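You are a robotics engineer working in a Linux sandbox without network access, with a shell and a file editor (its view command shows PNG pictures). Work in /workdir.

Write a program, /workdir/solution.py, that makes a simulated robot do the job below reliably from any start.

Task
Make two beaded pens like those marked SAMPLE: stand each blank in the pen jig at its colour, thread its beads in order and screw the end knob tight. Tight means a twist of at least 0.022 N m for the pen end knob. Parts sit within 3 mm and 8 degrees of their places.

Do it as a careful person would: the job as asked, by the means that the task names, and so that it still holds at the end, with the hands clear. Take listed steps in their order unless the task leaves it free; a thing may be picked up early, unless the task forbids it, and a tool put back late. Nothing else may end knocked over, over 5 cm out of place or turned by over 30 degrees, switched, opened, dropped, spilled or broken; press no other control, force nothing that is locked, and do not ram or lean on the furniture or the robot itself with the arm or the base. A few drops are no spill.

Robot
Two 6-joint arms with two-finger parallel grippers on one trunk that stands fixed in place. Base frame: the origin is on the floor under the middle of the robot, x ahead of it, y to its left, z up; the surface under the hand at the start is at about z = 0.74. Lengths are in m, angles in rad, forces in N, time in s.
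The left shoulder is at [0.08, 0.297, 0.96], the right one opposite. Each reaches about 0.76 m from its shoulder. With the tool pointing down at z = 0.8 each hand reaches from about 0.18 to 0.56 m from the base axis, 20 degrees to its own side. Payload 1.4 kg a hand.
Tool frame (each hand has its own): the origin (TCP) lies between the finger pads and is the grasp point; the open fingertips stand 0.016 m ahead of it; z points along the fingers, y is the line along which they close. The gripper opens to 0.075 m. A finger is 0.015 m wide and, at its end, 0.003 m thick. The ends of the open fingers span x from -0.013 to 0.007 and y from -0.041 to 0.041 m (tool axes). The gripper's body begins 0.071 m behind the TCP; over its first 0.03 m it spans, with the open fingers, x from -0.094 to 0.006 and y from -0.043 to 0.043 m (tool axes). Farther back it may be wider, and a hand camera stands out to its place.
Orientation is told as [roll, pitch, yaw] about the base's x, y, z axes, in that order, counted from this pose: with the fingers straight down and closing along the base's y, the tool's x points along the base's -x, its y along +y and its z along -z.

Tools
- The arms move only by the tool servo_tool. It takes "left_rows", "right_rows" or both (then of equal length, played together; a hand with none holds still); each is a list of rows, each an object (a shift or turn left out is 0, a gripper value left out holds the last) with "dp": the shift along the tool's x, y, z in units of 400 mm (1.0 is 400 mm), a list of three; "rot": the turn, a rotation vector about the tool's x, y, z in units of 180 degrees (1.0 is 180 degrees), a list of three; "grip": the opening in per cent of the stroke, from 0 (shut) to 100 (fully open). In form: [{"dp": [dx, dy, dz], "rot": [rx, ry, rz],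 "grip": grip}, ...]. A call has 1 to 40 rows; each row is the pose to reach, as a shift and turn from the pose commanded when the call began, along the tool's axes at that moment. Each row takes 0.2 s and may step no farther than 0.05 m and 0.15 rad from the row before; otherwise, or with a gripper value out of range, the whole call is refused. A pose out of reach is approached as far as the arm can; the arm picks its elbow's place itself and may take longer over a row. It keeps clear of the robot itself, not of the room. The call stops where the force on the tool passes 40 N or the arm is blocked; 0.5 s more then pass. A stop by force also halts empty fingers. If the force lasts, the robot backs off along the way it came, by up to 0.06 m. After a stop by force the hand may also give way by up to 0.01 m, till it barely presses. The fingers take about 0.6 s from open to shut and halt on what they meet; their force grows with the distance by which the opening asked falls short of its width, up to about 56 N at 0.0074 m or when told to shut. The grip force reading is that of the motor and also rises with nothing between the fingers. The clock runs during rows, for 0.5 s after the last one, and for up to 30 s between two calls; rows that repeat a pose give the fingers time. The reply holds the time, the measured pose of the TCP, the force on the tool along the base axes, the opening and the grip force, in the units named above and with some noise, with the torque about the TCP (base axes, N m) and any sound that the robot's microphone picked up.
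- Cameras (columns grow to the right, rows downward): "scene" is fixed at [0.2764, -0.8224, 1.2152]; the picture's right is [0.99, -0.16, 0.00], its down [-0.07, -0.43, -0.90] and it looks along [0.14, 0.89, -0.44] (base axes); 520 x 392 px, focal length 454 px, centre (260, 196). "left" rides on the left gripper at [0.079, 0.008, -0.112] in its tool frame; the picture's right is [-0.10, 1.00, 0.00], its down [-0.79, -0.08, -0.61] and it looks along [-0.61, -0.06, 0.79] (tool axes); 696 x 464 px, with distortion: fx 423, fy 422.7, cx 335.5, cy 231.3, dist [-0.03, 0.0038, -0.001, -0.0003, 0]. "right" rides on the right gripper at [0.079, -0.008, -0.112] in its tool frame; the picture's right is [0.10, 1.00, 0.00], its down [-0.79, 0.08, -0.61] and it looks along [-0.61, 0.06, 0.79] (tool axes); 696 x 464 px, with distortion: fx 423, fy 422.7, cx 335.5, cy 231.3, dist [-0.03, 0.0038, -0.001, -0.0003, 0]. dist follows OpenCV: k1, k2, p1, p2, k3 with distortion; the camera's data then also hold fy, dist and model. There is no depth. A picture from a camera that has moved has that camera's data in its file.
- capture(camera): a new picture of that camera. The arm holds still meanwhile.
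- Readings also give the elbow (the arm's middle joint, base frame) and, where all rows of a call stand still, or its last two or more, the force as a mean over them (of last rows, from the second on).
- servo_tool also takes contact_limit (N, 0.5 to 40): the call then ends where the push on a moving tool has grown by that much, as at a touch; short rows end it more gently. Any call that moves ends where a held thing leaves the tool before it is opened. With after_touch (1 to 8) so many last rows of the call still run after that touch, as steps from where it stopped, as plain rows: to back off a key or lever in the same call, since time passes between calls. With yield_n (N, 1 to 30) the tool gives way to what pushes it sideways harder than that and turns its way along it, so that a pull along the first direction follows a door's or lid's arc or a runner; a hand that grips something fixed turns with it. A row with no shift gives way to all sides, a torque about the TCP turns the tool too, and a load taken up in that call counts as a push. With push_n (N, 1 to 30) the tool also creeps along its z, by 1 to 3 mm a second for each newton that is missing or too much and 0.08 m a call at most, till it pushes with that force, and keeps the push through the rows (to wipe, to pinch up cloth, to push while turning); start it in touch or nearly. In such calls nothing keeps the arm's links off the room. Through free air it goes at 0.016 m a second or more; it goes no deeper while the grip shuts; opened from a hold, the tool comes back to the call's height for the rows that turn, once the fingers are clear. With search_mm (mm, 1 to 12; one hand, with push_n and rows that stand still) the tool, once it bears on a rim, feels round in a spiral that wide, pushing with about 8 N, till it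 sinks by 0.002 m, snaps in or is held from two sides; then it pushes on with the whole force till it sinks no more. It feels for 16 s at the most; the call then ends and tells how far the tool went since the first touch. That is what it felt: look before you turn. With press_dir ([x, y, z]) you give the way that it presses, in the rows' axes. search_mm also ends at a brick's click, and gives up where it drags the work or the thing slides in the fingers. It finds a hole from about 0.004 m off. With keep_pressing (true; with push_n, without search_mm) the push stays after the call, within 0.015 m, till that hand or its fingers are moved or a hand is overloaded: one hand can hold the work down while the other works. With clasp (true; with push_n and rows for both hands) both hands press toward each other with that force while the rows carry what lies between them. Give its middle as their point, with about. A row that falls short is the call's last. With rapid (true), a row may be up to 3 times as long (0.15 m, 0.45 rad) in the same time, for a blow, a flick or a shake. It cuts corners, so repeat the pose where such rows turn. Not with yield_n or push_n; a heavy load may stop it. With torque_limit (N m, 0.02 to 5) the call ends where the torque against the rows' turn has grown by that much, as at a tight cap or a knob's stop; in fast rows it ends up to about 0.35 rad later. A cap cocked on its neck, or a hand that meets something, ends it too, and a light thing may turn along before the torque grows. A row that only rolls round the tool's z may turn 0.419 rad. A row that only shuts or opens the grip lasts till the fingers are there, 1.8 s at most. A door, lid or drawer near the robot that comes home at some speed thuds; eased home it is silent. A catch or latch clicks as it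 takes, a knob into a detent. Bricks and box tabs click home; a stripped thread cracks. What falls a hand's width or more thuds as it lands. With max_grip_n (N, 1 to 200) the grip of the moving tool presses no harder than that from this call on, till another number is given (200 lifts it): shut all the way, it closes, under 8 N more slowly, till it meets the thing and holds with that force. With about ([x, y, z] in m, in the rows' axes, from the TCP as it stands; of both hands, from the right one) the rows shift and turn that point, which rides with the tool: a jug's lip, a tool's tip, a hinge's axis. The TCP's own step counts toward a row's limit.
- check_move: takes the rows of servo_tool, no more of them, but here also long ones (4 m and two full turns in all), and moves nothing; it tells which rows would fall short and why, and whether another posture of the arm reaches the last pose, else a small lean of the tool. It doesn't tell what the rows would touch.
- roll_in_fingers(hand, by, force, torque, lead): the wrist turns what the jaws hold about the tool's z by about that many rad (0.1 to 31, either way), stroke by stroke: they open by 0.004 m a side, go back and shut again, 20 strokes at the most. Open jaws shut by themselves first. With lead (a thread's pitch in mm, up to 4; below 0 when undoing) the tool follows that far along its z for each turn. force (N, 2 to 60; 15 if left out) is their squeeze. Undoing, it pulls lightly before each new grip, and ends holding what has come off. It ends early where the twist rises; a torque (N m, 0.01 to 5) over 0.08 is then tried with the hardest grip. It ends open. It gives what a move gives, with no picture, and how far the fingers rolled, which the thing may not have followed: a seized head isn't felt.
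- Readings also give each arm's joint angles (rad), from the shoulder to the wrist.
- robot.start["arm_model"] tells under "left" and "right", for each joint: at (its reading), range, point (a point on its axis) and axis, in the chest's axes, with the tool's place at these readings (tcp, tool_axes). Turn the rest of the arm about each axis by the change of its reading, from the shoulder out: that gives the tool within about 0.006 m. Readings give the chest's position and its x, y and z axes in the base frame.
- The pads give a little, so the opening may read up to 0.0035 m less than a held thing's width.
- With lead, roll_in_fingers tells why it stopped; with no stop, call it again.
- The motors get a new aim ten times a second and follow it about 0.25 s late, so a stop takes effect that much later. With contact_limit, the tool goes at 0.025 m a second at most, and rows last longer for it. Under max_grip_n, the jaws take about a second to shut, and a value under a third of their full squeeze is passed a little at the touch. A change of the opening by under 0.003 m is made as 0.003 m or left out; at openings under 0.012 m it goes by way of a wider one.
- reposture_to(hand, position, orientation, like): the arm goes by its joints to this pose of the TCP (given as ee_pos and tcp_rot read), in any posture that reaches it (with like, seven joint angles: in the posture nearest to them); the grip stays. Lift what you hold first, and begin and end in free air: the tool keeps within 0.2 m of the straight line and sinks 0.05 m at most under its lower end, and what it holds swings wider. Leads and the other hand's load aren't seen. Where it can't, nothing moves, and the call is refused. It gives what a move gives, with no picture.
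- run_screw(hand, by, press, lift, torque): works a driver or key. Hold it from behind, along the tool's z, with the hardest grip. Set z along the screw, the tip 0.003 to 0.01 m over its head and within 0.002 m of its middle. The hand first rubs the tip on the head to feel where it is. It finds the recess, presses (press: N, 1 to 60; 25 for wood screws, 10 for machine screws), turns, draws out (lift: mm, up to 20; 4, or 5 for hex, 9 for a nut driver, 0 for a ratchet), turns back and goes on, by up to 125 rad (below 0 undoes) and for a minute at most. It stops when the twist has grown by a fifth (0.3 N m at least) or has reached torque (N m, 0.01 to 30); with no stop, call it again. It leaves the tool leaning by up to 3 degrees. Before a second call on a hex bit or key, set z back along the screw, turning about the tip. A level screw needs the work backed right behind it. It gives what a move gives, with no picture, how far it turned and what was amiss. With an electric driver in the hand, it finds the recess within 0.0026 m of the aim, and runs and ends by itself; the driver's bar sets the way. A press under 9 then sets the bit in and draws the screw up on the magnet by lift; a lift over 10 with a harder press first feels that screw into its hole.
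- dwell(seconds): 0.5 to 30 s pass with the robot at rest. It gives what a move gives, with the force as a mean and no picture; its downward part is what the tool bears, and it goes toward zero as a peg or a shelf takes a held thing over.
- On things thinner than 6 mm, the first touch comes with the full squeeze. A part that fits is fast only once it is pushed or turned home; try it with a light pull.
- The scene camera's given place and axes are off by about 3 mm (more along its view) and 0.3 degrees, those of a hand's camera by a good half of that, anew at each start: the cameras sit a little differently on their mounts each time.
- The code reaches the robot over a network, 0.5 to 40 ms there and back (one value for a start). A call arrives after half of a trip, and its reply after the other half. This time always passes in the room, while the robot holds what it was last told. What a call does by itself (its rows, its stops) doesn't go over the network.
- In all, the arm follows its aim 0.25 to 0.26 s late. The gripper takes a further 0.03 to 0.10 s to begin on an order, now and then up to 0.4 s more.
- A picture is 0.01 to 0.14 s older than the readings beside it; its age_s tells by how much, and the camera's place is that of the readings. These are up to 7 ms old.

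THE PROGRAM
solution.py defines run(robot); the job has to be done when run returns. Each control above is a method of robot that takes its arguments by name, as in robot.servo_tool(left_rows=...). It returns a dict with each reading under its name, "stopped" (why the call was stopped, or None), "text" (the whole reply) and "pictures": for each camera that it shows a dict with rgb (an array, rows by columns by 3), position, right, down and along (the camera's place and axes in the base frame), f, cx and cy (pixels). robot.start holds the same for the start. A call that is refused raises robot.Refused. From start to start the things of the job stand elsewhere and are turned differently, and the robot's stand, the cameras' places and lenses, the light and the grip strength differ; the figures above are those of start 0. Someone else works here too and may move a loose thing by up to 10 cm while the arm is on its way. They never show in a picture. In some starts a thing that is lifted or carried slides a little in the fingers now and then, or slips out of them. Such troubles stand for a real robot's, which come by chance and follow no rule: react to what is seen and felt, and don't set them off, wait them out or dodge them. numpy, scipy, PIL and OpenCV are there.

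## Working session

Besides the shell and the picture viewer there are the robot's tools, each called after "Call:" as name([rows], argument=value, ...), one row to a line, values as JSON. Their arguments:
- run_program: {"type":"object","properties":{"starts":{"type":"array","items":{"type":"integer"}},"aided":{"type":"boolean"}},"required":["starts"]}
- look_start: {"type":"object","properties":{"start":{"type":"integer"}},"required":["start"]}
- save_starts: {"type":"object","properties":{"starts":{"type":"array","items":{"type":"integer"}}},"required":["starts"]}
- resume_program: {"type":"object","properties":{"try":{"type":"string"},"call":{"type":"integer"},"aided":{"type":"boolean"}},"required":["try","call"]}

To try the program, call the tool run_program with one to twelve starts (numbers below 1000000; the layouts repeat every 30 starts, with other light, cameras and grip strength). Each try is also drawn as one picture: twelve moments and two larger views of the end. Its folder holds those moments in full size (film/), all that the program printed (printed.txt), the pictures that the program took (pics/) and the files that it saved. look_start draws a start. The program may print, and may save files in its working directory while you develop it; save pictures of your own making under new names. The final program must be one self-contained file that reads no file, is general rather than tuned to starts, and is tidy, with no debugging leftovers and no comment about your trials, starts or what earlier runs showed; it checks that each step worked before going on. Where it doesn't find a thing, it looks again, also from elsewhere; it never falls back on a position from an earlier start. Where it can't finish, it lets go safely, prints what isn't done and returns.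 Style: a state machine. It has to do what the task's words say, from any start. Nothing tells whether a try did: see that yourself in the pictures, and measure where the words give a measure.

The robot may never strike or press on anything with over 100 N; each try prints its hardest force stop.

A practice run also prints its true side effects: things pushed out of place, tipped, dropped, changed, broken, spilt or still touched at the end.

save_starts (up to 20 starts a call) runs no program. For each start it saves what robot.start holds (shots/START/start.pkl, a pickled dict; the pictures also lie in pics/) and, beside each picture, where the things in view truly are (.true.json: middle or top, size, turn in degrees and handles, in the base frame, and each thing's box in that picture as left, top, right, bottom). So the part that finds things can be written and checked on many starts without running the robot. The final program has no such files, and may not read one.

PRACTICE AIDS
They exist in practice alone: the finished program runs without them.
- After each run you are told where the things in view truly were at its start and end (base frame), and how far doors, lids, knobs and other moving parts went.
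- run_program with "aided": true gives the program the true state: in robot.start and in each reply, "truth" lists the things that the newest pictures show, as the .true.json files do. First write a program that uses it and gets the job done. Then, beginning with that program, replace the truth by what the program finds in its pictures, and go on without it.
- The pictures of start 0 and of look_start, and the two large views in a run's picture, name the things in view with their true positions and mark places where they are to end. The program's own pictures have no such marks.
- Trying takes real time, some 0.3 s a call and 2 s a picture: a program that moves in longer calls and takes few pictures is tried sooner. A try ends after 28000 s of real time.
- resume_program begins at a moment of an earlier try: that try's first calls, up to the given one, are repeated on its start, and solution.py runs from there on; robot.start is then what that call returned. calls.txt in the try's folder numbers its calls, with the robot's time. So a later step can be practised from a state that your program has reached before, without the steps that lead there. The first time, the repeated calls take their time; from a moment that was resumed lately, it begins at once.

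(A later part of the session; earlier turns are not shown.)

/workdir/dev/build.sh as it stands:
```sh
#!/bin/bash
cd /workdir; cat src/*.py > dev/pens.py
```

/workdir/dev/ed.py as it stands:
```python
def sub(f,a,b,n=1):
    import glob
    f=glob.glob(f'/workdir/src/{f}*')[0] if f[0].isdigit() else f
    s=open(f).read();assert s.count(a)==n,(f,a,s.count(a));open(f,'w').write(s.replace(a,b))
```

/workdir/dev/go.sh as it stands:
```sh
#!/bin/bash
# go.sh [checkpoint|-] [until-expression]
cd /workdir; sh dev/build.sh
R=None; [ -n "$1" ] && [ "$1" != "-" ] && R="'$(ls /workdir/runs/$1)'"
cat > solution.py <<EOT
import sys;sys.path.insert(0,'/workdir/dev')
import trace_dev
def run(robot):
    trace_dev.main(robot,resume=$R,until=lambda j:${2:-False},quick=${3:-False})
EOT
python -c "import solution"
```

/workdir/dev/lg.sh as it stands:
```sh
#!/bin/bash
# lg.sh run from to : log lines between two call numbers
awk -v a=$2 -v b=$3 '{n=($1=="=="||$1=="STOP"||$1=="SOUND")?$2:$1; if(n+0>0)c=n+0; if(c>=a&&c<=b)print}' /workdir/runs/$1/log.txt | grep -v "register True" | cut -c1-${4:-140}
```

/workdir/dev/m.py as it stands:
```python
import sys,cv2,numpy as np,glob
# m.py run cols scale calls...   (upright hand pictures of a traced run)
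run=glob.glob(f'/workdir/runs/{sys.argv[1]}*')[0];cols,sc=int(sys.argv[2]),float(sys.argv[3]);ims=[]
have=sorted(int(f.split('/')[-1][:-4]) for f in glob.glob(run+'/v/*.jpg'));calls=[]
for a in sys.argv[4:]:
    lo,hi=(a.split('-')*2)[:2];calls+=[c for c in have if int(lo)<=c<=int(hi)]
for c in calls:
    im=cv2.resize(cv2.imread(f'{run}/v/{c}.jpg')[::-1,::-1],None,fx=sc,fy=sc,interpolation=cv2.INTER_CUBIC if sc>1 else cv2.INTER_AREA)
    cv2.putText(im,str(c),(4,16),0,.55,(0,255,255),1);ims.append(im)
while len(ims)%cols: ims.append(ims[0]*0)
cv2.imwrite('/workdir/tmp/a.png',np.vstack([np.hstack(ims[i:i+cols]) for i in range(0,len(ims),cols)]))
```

View /workdir/tmp/a.png

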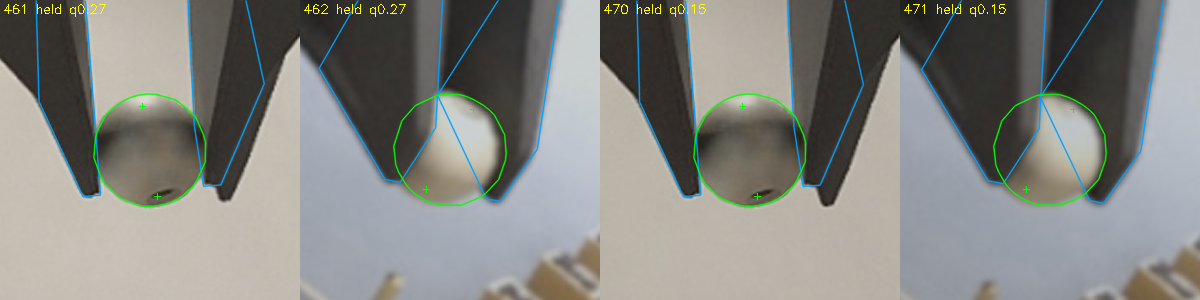

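```bash
cd /workdir && cat > tmp/e1.py <<'EOT'
import sys;sys.path.insert(0,'dev')
from ed import sub
sub('75','''    front = side = kind
    if kind.colour is WHITE:
        front, side = dataclasses.replace(kind, colour=ANY_COLOUR), dataclasses.replace(kind, colour=Contrast, ribbed=False)
''','''    front = dataclasses.replace(kind, colour=ANY_COLOUR) if part.kind in PALE else kind
    side = dataclasses.replace(kind, colour=Contrast, ribbed=False) if kind.colour is WHITE else kind
''')
sub('50','LOOKALIKES = [(CREAM, BARREL, KNOB), (GOLD, DAISY)]','PALE = (CREAM, BARREL, KNOB)\nLOOKALIKES = [PALE, (GOLD, DAISY)]')
sub('60','part.kind in LOOKALIKES[0]','part.kind in PALE')
EOT
python tmp/e1.py; sh dev/go.sh - "sum(j.setbacks.values())>=6" True
```

```text
(no output)
```

Call:
run_program(starts=[36,42,43,44,45,49], aided=true)

```text
start 36: the program ran to its end; ended at 1478 s after 1216 calls; force stops 0; side effects: none; picture: runs/043_start36/film.png
truly, at the start (base frame, m): pink pen blank middle [0.695, -0.084, 0.827], turned -76.0 degrees; cream ball bead middle [0.588, -0.38, 0.748], turned -10.0 degrees; gold spacer bead middle [0.388, -0.445, 0.752], turned -100.0 degrees; red book bead middle [0.538, 0.093, 0.749], turned 160.0 degrees; gold spacer bead middle [0.399, -0.149, 0.744], turned 86.0 degrees; pink ball bead middle [0.322, -0.098, 0.748], turned 62.0 degrees; teal pen blank middle [0.68, -0.026, 0.827], turned -76.0 degrees; purple cube bead middle [0.592, -0.03, 0.747], turned -79.0 degrees; yellow daisy bead middle [0.539, -0.484, 0.745], turned -133.0 degrees; white barrel bead middle [0.334, -0.228, 0.75], turned -78.0 degrees; gold spacer bead middle [0.43, -0.353, 0.752], turned 29.0 degrees; green ball bead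 middle [0.518, -0.002, 0.756], turned 116.0 degrees; pen end knob middle [0.492, 0.135, 0.756], turned -88.0 degrees; pen end knob middle [0.472, 0.015, 0.756], turned 148.0 degrees; blue ball bead middle [0.444, 0.133, 0.756], turned -88.0 degrees; bead board middle [0.471, 0.065, 0.746], turned -88.0 degrees
truly, at the end (base frame, m): pink pen blank middle [0.497, -0.106, 0.828], turned -80.0 degrees; cream ball bead middle [0.497, -0.105, 0.842], turned 13.0 degrees; red book bead middle [0.496, -0.106, 0.869], turned -45.0 degrees; gold spacer bead middle [0.497, -0.105, 0.854], turned 88.0 degrees; pink ball bead middle [0.496, -0.106, 0.896], turned 44.0 degrees; teal pen blank middle [0.497, -0.174, 0.828], turned -101.0 degrees; purple cube bead middle [0.496, -0.173, 0.841], turned -33.0 degrees; yellow daisy bead middle [0.496, -0.173, 0.854], turned -97.0 degrees; white barrel bead middle [0.495, -0.172, 0.869], turned -72.0 degrees; gold spacer bead middle [0.496, -0.106, 0.884], turned 62.0 degrees; green ball bead middle [0.494, -0.172, 0.896], turned 92.0 degrees; pen end knob middle [0.495, -0.107, 0.915], turned 105.0 degrees; pen end knob middle [0.472, 0.013, 0.756], turned 149.0 degrees; orange cube bead middle [0.396, -0.4, 0.755], turned -100.0 degrees; bead board middle [0.424, -0.382, 0.746], turned -100.0 degrees; letter r block middle [0.453, 0.355, 0.752], turned -85.0 degrees
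pick: the fingers cannot get at the end knob
pick: the fingers cannot get at the end knob
pick: the fingers cannot get at the end knob
pick: the fingers cannot get at the end knob
inspect: no end knob is in view
SUM calls 1216 t 1477 real 1256 pens {'pink': 6, 'teal': 5} tight {'pink'} setbacks ["275:set_down('pink', 2)", "851:pick('teal', 5)", "915:pick('teal', 5)", "995:pick('teal', 5)", "1064:pick('teal', 5)", "1156:inspect('teal', 5)"]

start 42: the program ran to its end; ended at 1156 s after 960 calls; force stops 0; side effects: none; picture: runs/043_start42/film.png
truly, at the start (base frame, m): pink pen blank middle [0.634, 0.143, 0.827], turned -65.0 degrees; cream ball bead middle [0.504, -0.304, 0.756], turned 12.0 degrees; gold spacer bead middle [0.459, -0.319, 0.752], turned -90.0 degrees; red book bead middle [0.414, 0.176, 0.759], turned -77.0 degrees; gold spacer bead middle [0.534, -0.142, 0.744], turned 119.0 degrees; pink ball bead middle [0.435, 0.002, 0.748], turned 63.0 degrees; teal pen blank middle [0.609, 0.198, 0.827], turned -65.0 degrees; purple cube bead middle [0.424, 0.132, 0.755], turned -77.0 degrees; yellow daisy bead middle [0.363, -0.356, 0.745], turned -117.0 degrees; white barrel bead middle [0.404, -0.145, 0.75], turned 64.0 degrees; gold spacer bead middle [0.459, -0.227, 0.752], turned -90.0 degrees; green ball bead middle [0.663, -0.01, 0.748], turned 134.0 degrees; pen end knob middle [0.492, 0.138, 0.748], turned -10.0 degrees; pen end knob middle [0.377, 0.121, 0.756], turned -77.0 degrees; blue ball bead middle [0.356, 0.21, 0.756], turned -77.0 degrees; bead board middle [0.395, 0.149, 0.746], turned -77.0 degrees
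truly, at the end (base frame, m): pink pen blank middle [0.497, -0.005, 0.828], turned -127.0 degrees; cream ball bead middle [0.496, -0.006, 0.842], turned 45.0 degrees; gold spacer bead middle [0.495, -0.076, 0.884], turned -119.0 degrees; red book bead middle [0.496, -0.006, 0.869], turned -129.0 degrees; gold spacer bead middle [0.495, -0.006, 0.884], turned 109.0 degrees; pink ball bead middle [0.495, -0.006, 0.896], turned 71.0 degrees; teal pen blank middle [0.497, -0.075, 0.828], turned -58.0 degrees; purple cube bead middle [0.496, -0.075, 0.841], turned -70.0 degrees; yellow daisy bead middle [0.496, -0.076, 0.854], turned -84.0 degrees; white barrel bead middle [0.496, -0.076, 0.869], turned 66.0 degrees; gold spacer bead middle [0.496, -0.006, 0.854], turned -71.0 degrees; green ball bead middle [0.495, -0.076, 0.896], turned 116.0 degrees; pen end knob middle [0.494, -0.076, 0.916], turned -108.0 degrees; pen end knob middle [0.495, -0.006, 0.916], turned 170.0 degrees; blue ball bead middle [0.355, 0.209, 0.756], turned -78.0 degrees; letter f block middle [0.453, 0.335, 0.752], turned -95.0 degrees
stand: the teal blank did not go into the jig
inspect: the pink ball is no longer where it was
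tighten: row 1 steps farther than a row can; nothing moved
recover: the left hand was stopped: it fell short
SUM calls 960 t 1156 real 1065 pens {'pink': 6, 'teal': 6} tight {'pink', 'teal'} setbacks ["119:stand('teal', -1)", "351:inspect('pink', 4)", "757:tighten('pink', 6)", "778:recover('pink', 6)"]

start 43: the program ran to its end; ended at 323 s after 271 calls; force stops 0; side effects: pen blank teal is still touched; picture: runs/043_start43/film.png
truly, at the start (base frame, m): pink pen blank middle [0.672, 0.008, 0.827], turned -122.0 degrees; cream ball bead middle [0.415, -0.303, 0.756], turned -95.0 degrees; gold spacer bead middle [0.363, -0.344, 0.752], turned -95.0 degrees; red book bead middle [0.436, 0.011, 0.746], turned -72.0 degrees; gold spacer bead middle [0.593, -0.208, 0.744], turned 89.0 degrees; pink ball bead middle [0.484, -0.004, 0.748], turned 105.0 degrees; teal pen blank middle [0.704, 0.058, 0.827], turned -122.0 degrees; purple cube bead middle [0.631, -0.092, 0.747], turned 8.0 degrees; yellow daisy bead middle [0.42, -0.509, 0.745], turned -28.0 degrees; white barrel bead middle [0.437, -0.155, 0.75], turned -6.0 degrees; gold spacer bead middle [0.371, -0.253, 0.752], turned -95.0 degrees; green ball bead middle [0.573, -0.035, 0.748], turned 143.0 degrees; pen end knob middle [0.486, 0.07, 0.748], turned 117.0 degrees; pen end knob middle [0.336, -0.044, 0.756], turned -94.0 degrees; bead board middle [0.362, -0.023, 0.746], turned -94.0 degrees; blue ball bead middle [0.344, 0.048, 0.756], turned -94.0 degrees
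truly, at the end (base frame, m): pink pen blank middle [0.497, -0.105, 0.828], turned -135.0 degrees; cream ball bead middle [0.415, -0.303, 0.756], turned -95.0 degrees; gold spacer bead middle [0.363, -0.344, 0.752], turned -95.0 degrees; red book bead middle [0.436, 0.011, 0.746], turned -72.0 degrees; gold spacer bead middle [0.593, -0.208, 0.744], turned 89.0 degrees; pink ball bead middle [0.484, -0.004, 0.748], turned 105.0 degrees; teal pen blank middle [0.497, -0.173, 0.873], turned -107.0 degrees; purple cube bead middle [0.347, 0.143, 0.747], turned 28.0 degrees; yellow daisy bead middle [0.42, -0.509, 0.745], turned -28.0 degrees; white barrel bead middle [0.437, -0.155, 0.75], turned -6.0 degrees; gold spacer bead middle [0.371, -0.253, 0.752], turned -95.0 degrees; green ball bead middle [0.573, -0.035, 0.748], turned 143.0 degrees; pen end knob middle [0.486, 0.07, 0.748], turned 117.0 degrees; pen end knob middle [0.336, -0.044, 0.756], turned -94.0 degrees; bead board middle [0.393, -0.278, 0.746], turned -95.0 degrees; orange cube bead middle [0.367, -0.299, 0.755], turned -95.0 degrees
stand: the teal blank did not go into the jig
stand: the teal blank did not go into the jig
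stand: the teal blank did not go into the jig
stand: the teal blank did not go into the jig
stand: the teal blank did not go into the jig
SUM calls 271 t 322 real 314 pens {'pink': 0} tight set() setbacks ["76:set_down('teal', 0)", "149:stand('teal', -1)", "167:stand('teal', -1)", "187:stand('teal', -1)", "206:stand('teal', -1)", "219:set_down('teal', -1)", "255:stand('teal', -1)"]

start 44: the program ran to its end; ended at 947 s after 791 calls; force stops 0; side effects: none; picture: runs/043_start44/film.png
truly, at the start (base frame, m): pink pen blank middle [0.692, 0.05, 0.827], turned -71.0 degrees; cream ball bead middle [0.494, -0.258, 0.756], turned -18.0 degrees; gold spacer bead middle [0.444, -0.298, 0.752], turned 135.0 degrees; red book bead middle [0.495, 0.266, 0.759], turned -86.0 degrees; gold spacer bead middle [0.625, -0.047, 0.744], turned 138.0 degrees; pink ball bead middle [0.341, 0.086, 0.748], turned 91.0 degrees; teal pen blank middle [0.673, 0.106, 0.827], turned -71.0 degrees; purple cube bead middle [0.498, 0.22, 0.755], turned -86.0 degrees; yellow daisy bead middle [0.487, -0.3, 0.753], turned -117.0 degrees; white barrel bead middle [0.318, -0.036, 0.75], turned -55.0 degrees; gold spacer bead middle [0.5, -0.193, 0.752], turned -77.0 degrees; green ball bead middle [0.597, 0.022, 0.748], turned 66.0 degrees; pen end knob middle [0.492, 0.312, 0.756], turned -86.0 degrees; pen end knob middle [0.451, 0.217, 0.756], turned -86.0 degrees; blue ball bead middle [0.444, 0.308, 0.756], turned -86.0 degrees; bead board middle [0.473, 0.241, 0.746], turned -86.0 degrees
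truly, at the end (base frame, m): pink pen blank middle [0.497, 0.044, 0.828], turned -58.0 degrees; cream ball bead middle [0.497, 0.044, 0.842], turned 12.0 degrees; gold spacer bead middle [0.496, 0.044, 0.884], turned -174.0 degrees; red book bead middle [0.496, 0.043, 0.869], turned -112.0 degrees; gold spacer bead middle [0.496, -0.025, 0.884], turned 94.0 degrees; pink ball bead middle [0.495, 0.043, 0.896], turned 121.0 degrees; teal pen blank middle [0.497, -0.025, 0.828], turned -111.0 degrees; purple cube bead middle [0.497, -0.025, 0.841], turned 179.0 degrees; yellow daisy bead middle [0.497, -0.025, 0.854], turned -139.0 degrees; white barrel bead middle [0.496, -0.025, 0.869], turned -127.0 degrees; gold spacer bead middle [0.497, 0.044, 0.854], turned -42.0 degrees; green ball bead middle [0.496, -0.025, 0.896], turned 38.0 degrees; pen end knob middle [0.496, -0.025, 0.916], turned 178.0 degrees; pen end knob middle [0.495, 0.043, 0.915], turned 114.0 degrees; blue ball bead middle [0.442, 0.309, 0.756], turned -86.0 degrees; letter f block middle [0.453, 0.385, 0.752], turned -95.0 degrees

SUM calls 791 t 947 real 926 pens {'pink': 6, 'teal': 6} tight {'teal', 'pink'} setbacks []

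start 45: the program ran to its end; ended at 1098 s after 963 calls; force stops 0; side effects: none; picture: runs/043_start45/film.png
truly, at the start (base frame, m): pink pen blank middle [0.651, 0.131, 0.827], turned -74.0 degrees; cream ball bead middle [0.533, -0.099, 0.748], turned -9.0 degrees; gold spacer bead middle [0.386, -0.283, 0.752], turned -91.0 degrees; red book bead middle [0.554, 0.204, 0.751], turned 157.0 degrees; gold spacer bead middle [0.626, -0.025, 0.744], turned -12.0 degrees; pink ball bead middle [0.317, 0.021, 0.748], turned 30.0 degrees; teal pen blank middle [0.635, 0.189, 0.827], turned -74.0 degrees; purple cube bead middle [0.516, 0.192, 0.755], turned -166.0 degrees; yellow daisy bead middle [0.434, -0.284, 0.753], turned -91.0 degrees; white barrel bead middle [0.375, -0.001, 0.75], turned 53.0 degrees; gold spacer bead middle [0.388, -0.191, 0.752], turned -91.0 degrees; green ball bead middle [0.652, 0.031, 0.748], turned -92.0 degrees; pen end knob middle [0.495, 0.302, 0.756], turned 147.0 degrees; pen end knob middle [0.458, 0.202, 0.756], turned -90.0 degrees; orange cube bead middle [0.387, -0.237, 0.755], turned -91.0 degrees; blue ball bead middle [0.458, 0.294, 0.756], turned -90.0 degrees
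truly, at the end (base frame, m): pink pen blank middle [0.404, 0.182, 0.752], turned 130.0 degrees; cream ball bead middle [0.394, 0.173, 0.75], turned 126.0 degrees; gold spacer bead middle [0.385, 0.165, 0.75], turned 134.0 degrees; red book bead middle [0.373, 0.155, 0.749], turned -49.0 degrees; gold spacer bead middle [0.498, -0.028, 0.884], turned -6.0 degrees; pink ball bead middle [0.352, 0.135, 0.749], turned 137.0 degrees; teal pen blank middle [0.498, -0.026, 0.828], turned -55.0 degrees; purple cube bead middle [0.498, -0.027, 0.841], turned 143.0 degrees; yellow daisy bead middle [0.498, -0.027, 0.854], turned -54.0 degrees; white barrel bead middle [0.498, -0.028, 0.869], turned 48.0 degrees; gold spacer bead middle [0.362, 0.144, 0.748], turned 134.0 degrees; green ball bead middle [0.498, -0.029, 0.896], turned -171.0 degrees; pen end knob middle [0.495, 0.302, 0.756], turned 146.0 degrees; pen end knob middle [0.339, 0.124, 0.747], turned 133.0 degrees; bead board middle [0.481, 0.225, 0.746], turned -90.0 degrees; blue ball bead middle [0.457, 0.294, 0.756], turned -90.0 degrees
start_knob: the rod of the pink pen is not seen
start_knob: the rod of the pink pen is not seen
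set_down: the left hand was stopped: stopped in row 19 (left hand): the held thing left the tool; the commanded pose is now the measured one
start_knob: the rod of the teal pen is not seen
start_knob: the green ball is not seen under the knob
pick: the left hand was stopped: stopped in row 7 (left hand): the held thing left the tool; the commanded pose is now the measured one
SUM calls 963 t 1097 real 1262 pens {'pink': 5, 'teal': 5} tight set() setbacks ["663:start_knob('pink', 5)", "707:start_knob('pink', 5)", "727:set_down('pink', 5)", "817:start_knob('teal', 5)", "837:start_knob('teal', 5)", "929:set_down('teal', 5)", "947:pick('teal', 5)"]

start 49: the program ran to its end; ended at 1175 s after 945 calls; force stops 0; side effects: none; picture: runs/043_start49/film.png
truly, at the start (base frame, m): pink pen blank middle [0.653, 0.046, 0.827], turned -92.0 degrees; cream ball bead middle [0.54, -0.396, 0.756], turned 158.0 degrees; gold spacer bead middle [0.425, -0.479, 0.744], turned 128.0 degrees; red book bead middle [0.507, 0.093, 0.759], turned -90.0 degrees; gold spacer bead middle [0.428, -0.195, 0.744], turned -166.0 degrees; pink ball bead middle [0.348, -0.095, 0.748], turned 163.0 degrees; teal pen blank middle [0.655, 0.106, 0.827], turned -92.0 degrees; purple cube bead middle [0.507, 0.047, 0.755], turned -90.0 degrees; yellow daisy bead middle [0.383, -0.411, 0.745], turned -154.0 degrees; white barrel bead middle [0.405, -0.159, 0.75], turned 130.0 degrees; gold spacer bead middle [0.482, -0.344, 0.752], turned -88.0 degrees; green ball bead middle [0.566, -0.042, 0.748], turned 138.0 degrees; pen end knob middle [0.507, 0.139, 0.756], turned -90.0 degrees; pen end knob middle [0.459, 0.047, 0.756], turned -90.0 degrees; blue ball bead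 middle [0.459, 0.139, 0.756], turned -90.0 degrees; letter f block middle [0.453, 0.235, 0.752], turned -95.0 degrees
truly, at the end (base frame, m): pink pen blank middle [0.497, -0.106, 0.828], turned -100.0 degrees; cream ball bead middle [0.496, -0.106, 0.842], turned -173.0 degrees; gold spacer bead middle [0.496, -0.107, 0.884], turned 180.0 degrees; red book bead middle [0.497, -0.107, 0.869], turned -134.0 degrees; gold spacer bead middle [0.495, -0.176, 0.884], turned -161.0 degrees; pink ball bead middle [0.496, -0.107, 0.896], turned 142.0 degrees; teal pen blank middle [0.497, -0.176, 0.828], turned -80.0 degrees; purple cube bead middle [0.496, -0.176, 0.841], turned -68.0 degrees; yellow daisy bead middle [0.496, -0.176, 0.854], turned -108.0 degrees; white barrel bead middle [0.496, -0.176, 0.869], turned 135.0 degrees; gold spacer bead middle [0.496, -0.106, 0.854], turned -60.0 degrees; green ball bead middle [0.495, -0.176, 0.896], turned -168.0 degrees; pen end knob middle [0.495, -0.176, 0.916], turned 174.0 degrees; pen end knob middle [0.496, -0.107, 0.915], turned 132.0 degrees; letter r block middle [0.453, 0.355, 0.752], turned -85.0 degrees; letter l block middle [0.453, 0.295, 0.752], turned -94.0 degrees
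inspect: the white barrel is no longer where it was
inspect: no yellow daisy is in view
SUM calls 945 t 1175 real 1035 pens {'pink': 6, 'teal': 6} tight {'teal', 'pink'} setbacks ["160:inspect('pink', 0)", "320:inspect('teal', 1)"]
```

```bash
cd /workdir && sh dev/lg.sh 043_start43 135 190 170; sed -n '/^16[0-7] /p' runs/043_start43/moves.txt | cut -c1-220; sh dev/lg.sh 043_start42 119 140 170;  sed -n '/^13[0-5] /p' runs/043_start42/moves.txt | cut -c1-220
```

```text
   135 locate_blank q1.52 e[-8.2 -1.9 -1.5] T0
== 135 pick ('teal', -1) t166 real192
   grasp left -20/70 g26 z24>-5/70
   139 follow_loose d[10.4  0.4  0. ] e[ 2.2 -1.6 -1.5] T0
   140 settle n1 miss[-1.1 -1.6  3.4]
   141 follow_loose d[ 0.   3.3 -0.6] e[-8.2  1.4 -2.2] T0
   144 settle n3 miss[-0.4 -0.2  1.3]
   145 follow_loose d[-0.   0.   0.1] e[-8.2  1.5 -2.1] T0
   147 grip 10.8 F14.9 z812.8
   149 follow_held n1 q1.39 seen0.67 loc[22.3  1.2 17.8] tilt1.1 e[-8.   2.3 -2.9] T1
== 149 stand ('teal', -1) t182 real202
   158 settle n4 miss[-0.8 -0.  -1.3]
   160 follow_held n2 q1.34 seen0.66 loc[19.6  0.6 24.2] tilt0.1 e[-7.7  1.1 -1.5] T2
   160 find_marks teal ring q1.52 seen1.00 d[-2.3  2.1  1.9] at[ 495.8 -172.9  791.9] foot[10.2 -4.   7.2]
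   163 settle n3 miss[0.5 0.5 1.3]
   165 follow_held n2 q1.40 seen0.72 loc[21.2  0.4 25.2] tilt0.0 e[-1.7  1.3 -1.6] T0
   165 find_marks teal ring q1.53 seen1.00 d[-1.7  1.1  0.8] at[ 496.4 -173.9  790.8] foot[-0.1  1.4  7.5]
   STOP 166 stopped in row 6 (left hand): the force on the tool changed by as much as was asked; the commanded pose now li
   TEXT 166 stopped in row 6 (left hand): the force on the tool changed by as much as was asked; the commanded pose now lies on the row's line, as far along as the tool g
stand: the teal blank did not go into the jig
== 166 recover ('teal', -1) t200 real217
== 167 stand ('teal', -1) t203 real219
   177 settle n4 miss[-0.3 -0.8  1. ]
   179 follow_held n2 q1.35 seen0.75 loc[21.1 -0.4 25.5] tilt0.2 e[-1.3 -1.7 -2. ] T1
   179 find_marks teal ring q1.53 seen1.00 d[-1.6  1.1  0.8] at[ 496.5 -174.   790.8] foot[ 1.9 -3.  10.3]
   183 settle n4 miss[-0.2 -1.   1. ]
   185 follow_held n2 q1.40 seen0.73 loc[21.   0.1 26. ] tilt0.3 e[-1.6 -0.5 -2.4] T0
   185 find_marks teal ring q1.53 seen1.00 d[-1.8  1.   0.7] at[ 496.3 -174.   790.7] foot[ 1.  -0.9  8.1]
   STOP 186 stopped in row 7 (left hand): the force on the tool changed by as much as was asked; the commanded pose now li
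   TEXT 186 stopped in row 7 (left hand): the force on the tool changed by as much as was asked; the commanded pose now lies on the row's line, as far along as the tool g
stand: the teal blank did not go into the jig
== 186 recover ('teal', -1) t219 real233
== 187 stand ('teal', -1) t222 real235
161 l 4 t195.6 grip [ 490.8 -172.   876.5] lag [1.6 1.1 5.7] dq [-0.14, -0.7, 0.33, -0.18, -0.17, -0.28] gap10.8 F [1.3, -2.8, 1.7] 
162 l 4 t196.9 grip [ 490.9 -172.3  869.9] lag [2.7 1.2 3.6] dq [-0.28, -0.34, 0.01, -0.12, -0.29, -0.37] gap10.8 F [-4.8, 6.6, 1.3] 
163 l 4 t198.2 grip [ 489.6 -172.5  872. ] lag [2.7 1.5 5. ] dq [-0.23, -0.63, 0.26, -0.16, -0.39, -0.27] gap10.8 F [3.7, -7.1, 0.3] 
166 l 14 t200.2 grip [ 487.8 -173.4  851.7] lag [0.8 0.6 0.1] dq [-0.04, -0.19, 0.37, -0.34, -0.34, -0.13] gap10.8 F [-0.6, 1.2, -0.5] {'contact_limit': 8}
167 l 13 t203.3 grip [ 487.4 -173.   917.1] lag [ 0.4  1.2 -4.7] dq [-0.13, 0.32, 0.04, 0.22, -0.34, -0.11] gap10.8 F [5.1, -8.6, -0.8] 
   119 follow_held n1 q1.56 seen0.70 loc[16.4 -0.2 19.6] tilt0.6 e[-3.3 -2.  -0.7] T0
== 119 stand ('teal', -1) t165 real196
   127 settle n3 miss[-0.8 -0.9 -0.7]
   129 follow_held n2 q1.44 seen0.70 loc[15.6 -0.1 21.8] tilt0.2 e[-4.4 -3.1  2.6] T1
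   129 find_marks teal ring q1.53 seen1.00 d[ 0. -0.  0.] at[496.3 -74.9 790. ] foot[ 1.  -0.4  8.9]
   STOP 130 stopped in row 6 (left hand): the force on the tool changed by as much as was asked; the commanded pose now li
   TEXT 130 stopped in row 6 (left hand): the force on the tool changed by as much as was asked; the commanded pose now lies on the row's line, as far along as the tool g
stand: the teal blank did not go into the jig
== 130 recover ('teal', -1) t178 real207
== 131 stand ('teal', -1) t181 real209
130 l 14 t178.0 grip [495.  -76.9 849.8] lag [-1.2 -3.3  0.1] dq [0.19, 0.07, 0.03, -0.49, -0.08, 0.0] gap11.1 F [0.2, -0.5, -0.9] {'contact_limit': 8}
131 l 13 t181.2 grip [494.6 -74.4 915.8] lag [-1.7 -0.8 -3.8] dq [0.01, 0.19, 0.35, -0.24, -0.27, -0.17] gap11.1 F [-0.4, 0.0, -0.8] 
134 l 2 t182.9 grip [495.6 -74.4 887.4] lag [3.  0.4 1.7] dq [-0.23, 0.12, -0.59, 0.26, -0.25, 0.02] gap11.1 F [0.7, -0.2, 0.7] 
```

```bash
cd /workdir && grep -h "contact_limit" runs/0[34]*/moves.txt | wc -l; grep -c "force on the tool changed" runs/0[34]*/log.txt | grep -v ":0"; grep "contact_limit" runs/04[13]*/moves.txt | cut -c6-200 | sed 's/moves.txt//;s/dq.*gap/gap/'; rm -f tmp/a.png; python dev/m.py 043_start43 2 0.9 184-185
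```

```text
63
runs/035_start33/log.txt:2
runs/035_start35/log.txt:4
runs/035_start37/log.txt:2
runs/035_start48/log.txt:2
runs/038_start67/log.txt:8
runs/039_start62/log.txt:2
runs/039_start63/log.txt:2
runs/039_start65/log.txt:2
runs/039_start76/log.txt:2
runs/039_start78/log.txt:2
runs/041_start47/log.txt:2
runs/043_start42/log.txt:2
runs/043_start43/log.txt:12
runs/043_start44/log.txt:2
runs/043_start49/log.txt:2
041_start41/:94 r 14 t123.4 grip [501.6  -1.4 812.3] lag [ 0.9 -0.4  6.2] gap11.0 F [-1.1, -1.6, 4.4] {'contact_limit': 8}
041_start41/:135 r 15 t174.3 grip [497.2 -74.5 810.9] lag [1.1 0.  5.5] gap11.0 F [-2.0, -0.6, 6.2] {'contact_limit': 8}
041_start47/:87 r 15 t114.9 grip [ 496.2 -105.8  813.5] lag [ 0.3 -0.8 -0.1] gap11.1 F [0.4, 0.0, -0.3] {'contact_limit': 8}
041_start47/:130 r 14 t169.5 grip [ 501.3 -173.9  813.4] lag [ 0.6 -1.6  3.6] gap11.1 F [-3.5, -1.2, 4.8] {'contact_limit': 8}
041_start50/:94 l 14 t127.8 grip [499.1 -55.8 813.8] lag [2.3 0.2 5.7] gap11.2 F [-1.7, 0.8, 3.2] {'contact_limit': 8}
041_start52/:87 r 15 t119.0 grip [495.6 -56.  813.6] lag [1.4 0.5 5.1] gap11.3 F [-2.1, -0.1, 2.6] {'contact_limit': 8}
041_start52/:129 r 14 t175.1 grip [ 502.5 -122.4  818.5] lag [ 1.  -0.4  4.7] gap11.4 F [-1.4, -0.6, 3.6] {'contact_limit': 8}
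043_start36/:97 r 14 t119.9 grip [ 496.4 -105.7  812.8] lag [1.  0.3 4.6] gap11.4 F [-2.0, 0.2, 3.5] {'contact_limit': 8}
043_start36/:139 r 14 t172.4 grip [ 494.1 -176.7  812.7] lag [ 1.8 -1.2  3.7] gap11.1 F [-4.1, -1.7, 5.4] {'contact_limit': 8}
043_start42/:93 l 14 t133.4 grip [495.8  -6.7 814.1] lag [0.4 0.1 5.4] gap11.1 F [-2.2, 1.0, 3.2] {'contact_limit': 8}
043_start42/:130 l 14 t178.0 grip [495.  -76.9 849.8] lag [-1.2 -3.3  0.1] gap11.1 F [0.2, -0.5, -0.9] {'contact_limit': 8}
043_start42/:153 l 14 t200.5 grip [493.6 -76.2 815.2] lag [ 2.4 -1.3  7.9] gap11.1 F [-1.1, 1.4, 3.3] {'contact_limit': 8}
043_start43/:122 l 14 t153.3 grip [ 499.7 -107.8  815.4] lag [0.6 0.5 0.2] gap11.0 F [0.5, -0.8, 0.7] {'contact_limit': 8}
043_start43/:166 l 14 t200.2 grip [ 487.8 -173.4  851.7] lag [0.8 0.6 0.1] gap10.8 F [-0.6, 1.2, -0.5] {'contact_limit': 8}
043_start43/:186 l 14 t219.3 grip [ 488.5 -173.6  849.2] lag [-0.7 -1.5  0.1] gap10.8 F [-0.2, 1.1, -0.7] {'contact_limit': 8}
043_start43/:205 l 14 t236.3 grip [ 487.4 -173.5  863.3] lag [-1.1 -1.2 -0. ] gap10.8 F [0.2, 0.3, -0.4] {'contact_limit': 8}
043_start43/:218 l 14 t248.1 grip [ 489.2 -173.   867.4] lag [-2.9 -1.   0.1] gap10.8 F [6.6, -10.7, -1.9] {'contact_limit': 8}
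043_start43/:271 l 14 t322.8 grip [ 492.4 -174.1  866.7] lag [-1.7 -1.1 -0. ] gap11.4 F [-5.2, 8.2, 0.5] {'contact_limit': 8}
043_start44/:94 r 14 t122.8 grip [497.   44.5 817.2] lag [ 1.4 -0.6 -0. ] gap11.2 F [0.3, 0.2, -0.7] {'contact_limit': 8}
043_start44/:140 l 14 t176.4 grip [502.  -26.6 816.8] lag [-0.1  1.5  5.8] gap11.2 F [-1.8, 0.7, 4.6] {'contact_limit': 8}
043_start45/:92 l 14 t118.8 grip [501.5  42.1 816.6] lag [ 0.7 -0.1  2.9] gap11.2 F [2.4, -1.7, 0.5] {'contact_limit': 8}
043_start45/:136 l 14 t169.9 grip [504.  -24.5 815.8] lag [ 0.8 -0.4  5.1] gap10.9 F [-0.8, -0.3, 1.3] {'contact_limit': 8}
043_start49/:94 r 14 t120.9 grip [ 496.8 -106.2  811.5] lag [ 0.7 -1.7  0.1] gap11.2 F [-0.4, -0.2, 0.4] {'contact_limit': 8}
043_start49/:140 r 15 t180.9 grip [ 496.5 -175.9  813.6] lag [-0.1  0.8  3.3] gap11.2 F [-1.9, -0.6, 4.0] {'contact_limit': 8}
```

View /workdir/tmp/a.png

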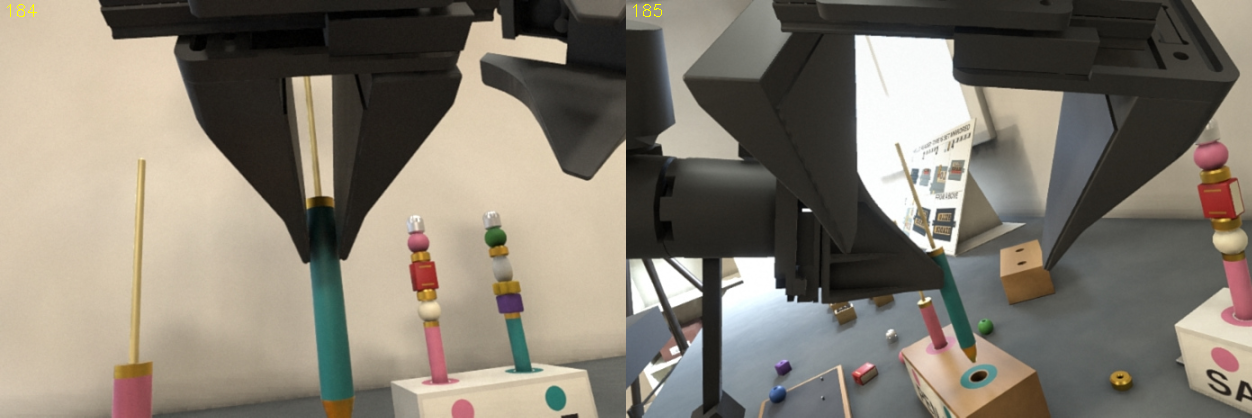

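```bash
cd /workdir; ls; wc -l src/*; cat dev/go.sh; cat dev/build.sh; cat dev/lg.sh; ls runs | tail -20
```

```text
dev
pics
runs
shots
solution.py
src
src_bak_038
src_bak_039
src_bak_040
start0
tmp
    36 src/00_head.py
   101 src/10_geom.py
   235 src/20_arm.py
   333 src/30_rig.py
   134 src/40_calib.py
   288 src/50_parts.py
   378 src/60_scene.py
   277 src/70_plan.py
   140 src/75_look.py
   593 src/80_job.py
  2515 total
#!/bin/bash
# go.sh [checkpoint|-] [until-expression]
cd /workdir; sh dev/build.sh
R=None; [ -n "$1" ] && [ "$1" != "-" ] && R="'$(ls /workdir/runs/$1)'"
cat > solution.py <<EOT
import sys;sys.path.insert(0,'/workdir/dev')
import trace_dev
def run(robot):
    trace_dev.main(robot,resume=$R,until=lambda j:${2:-False},quick=${3:-False})
EOT
python -c "import solution"
#!/bin/bash
cd /workdir; cat src/*.py > dev/pens.py
#!/bin/bash
# lg.sh run from to : log lines between two call numbers
awk -v a=$2 -v b=$3 '{n=($1=="=="||$1=="STOP"||$1=="SOUND")?$2:$1; if(n+0>0)c=n+0; if(c>=a&&c<=b)print}' /workdir/runs/$1/log.txt | grep -v "register True" | cut -c1-${4:-140}
039_start62
039_start63
039_start65
039_start70
039_start76
039_start78
039_start97
040_start0
041_start41
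041_start47
041_start50
041_start52
042_start41
042_start50
043_start36
043_start42
043_start43
043_start44
043_start45
043_start49
```

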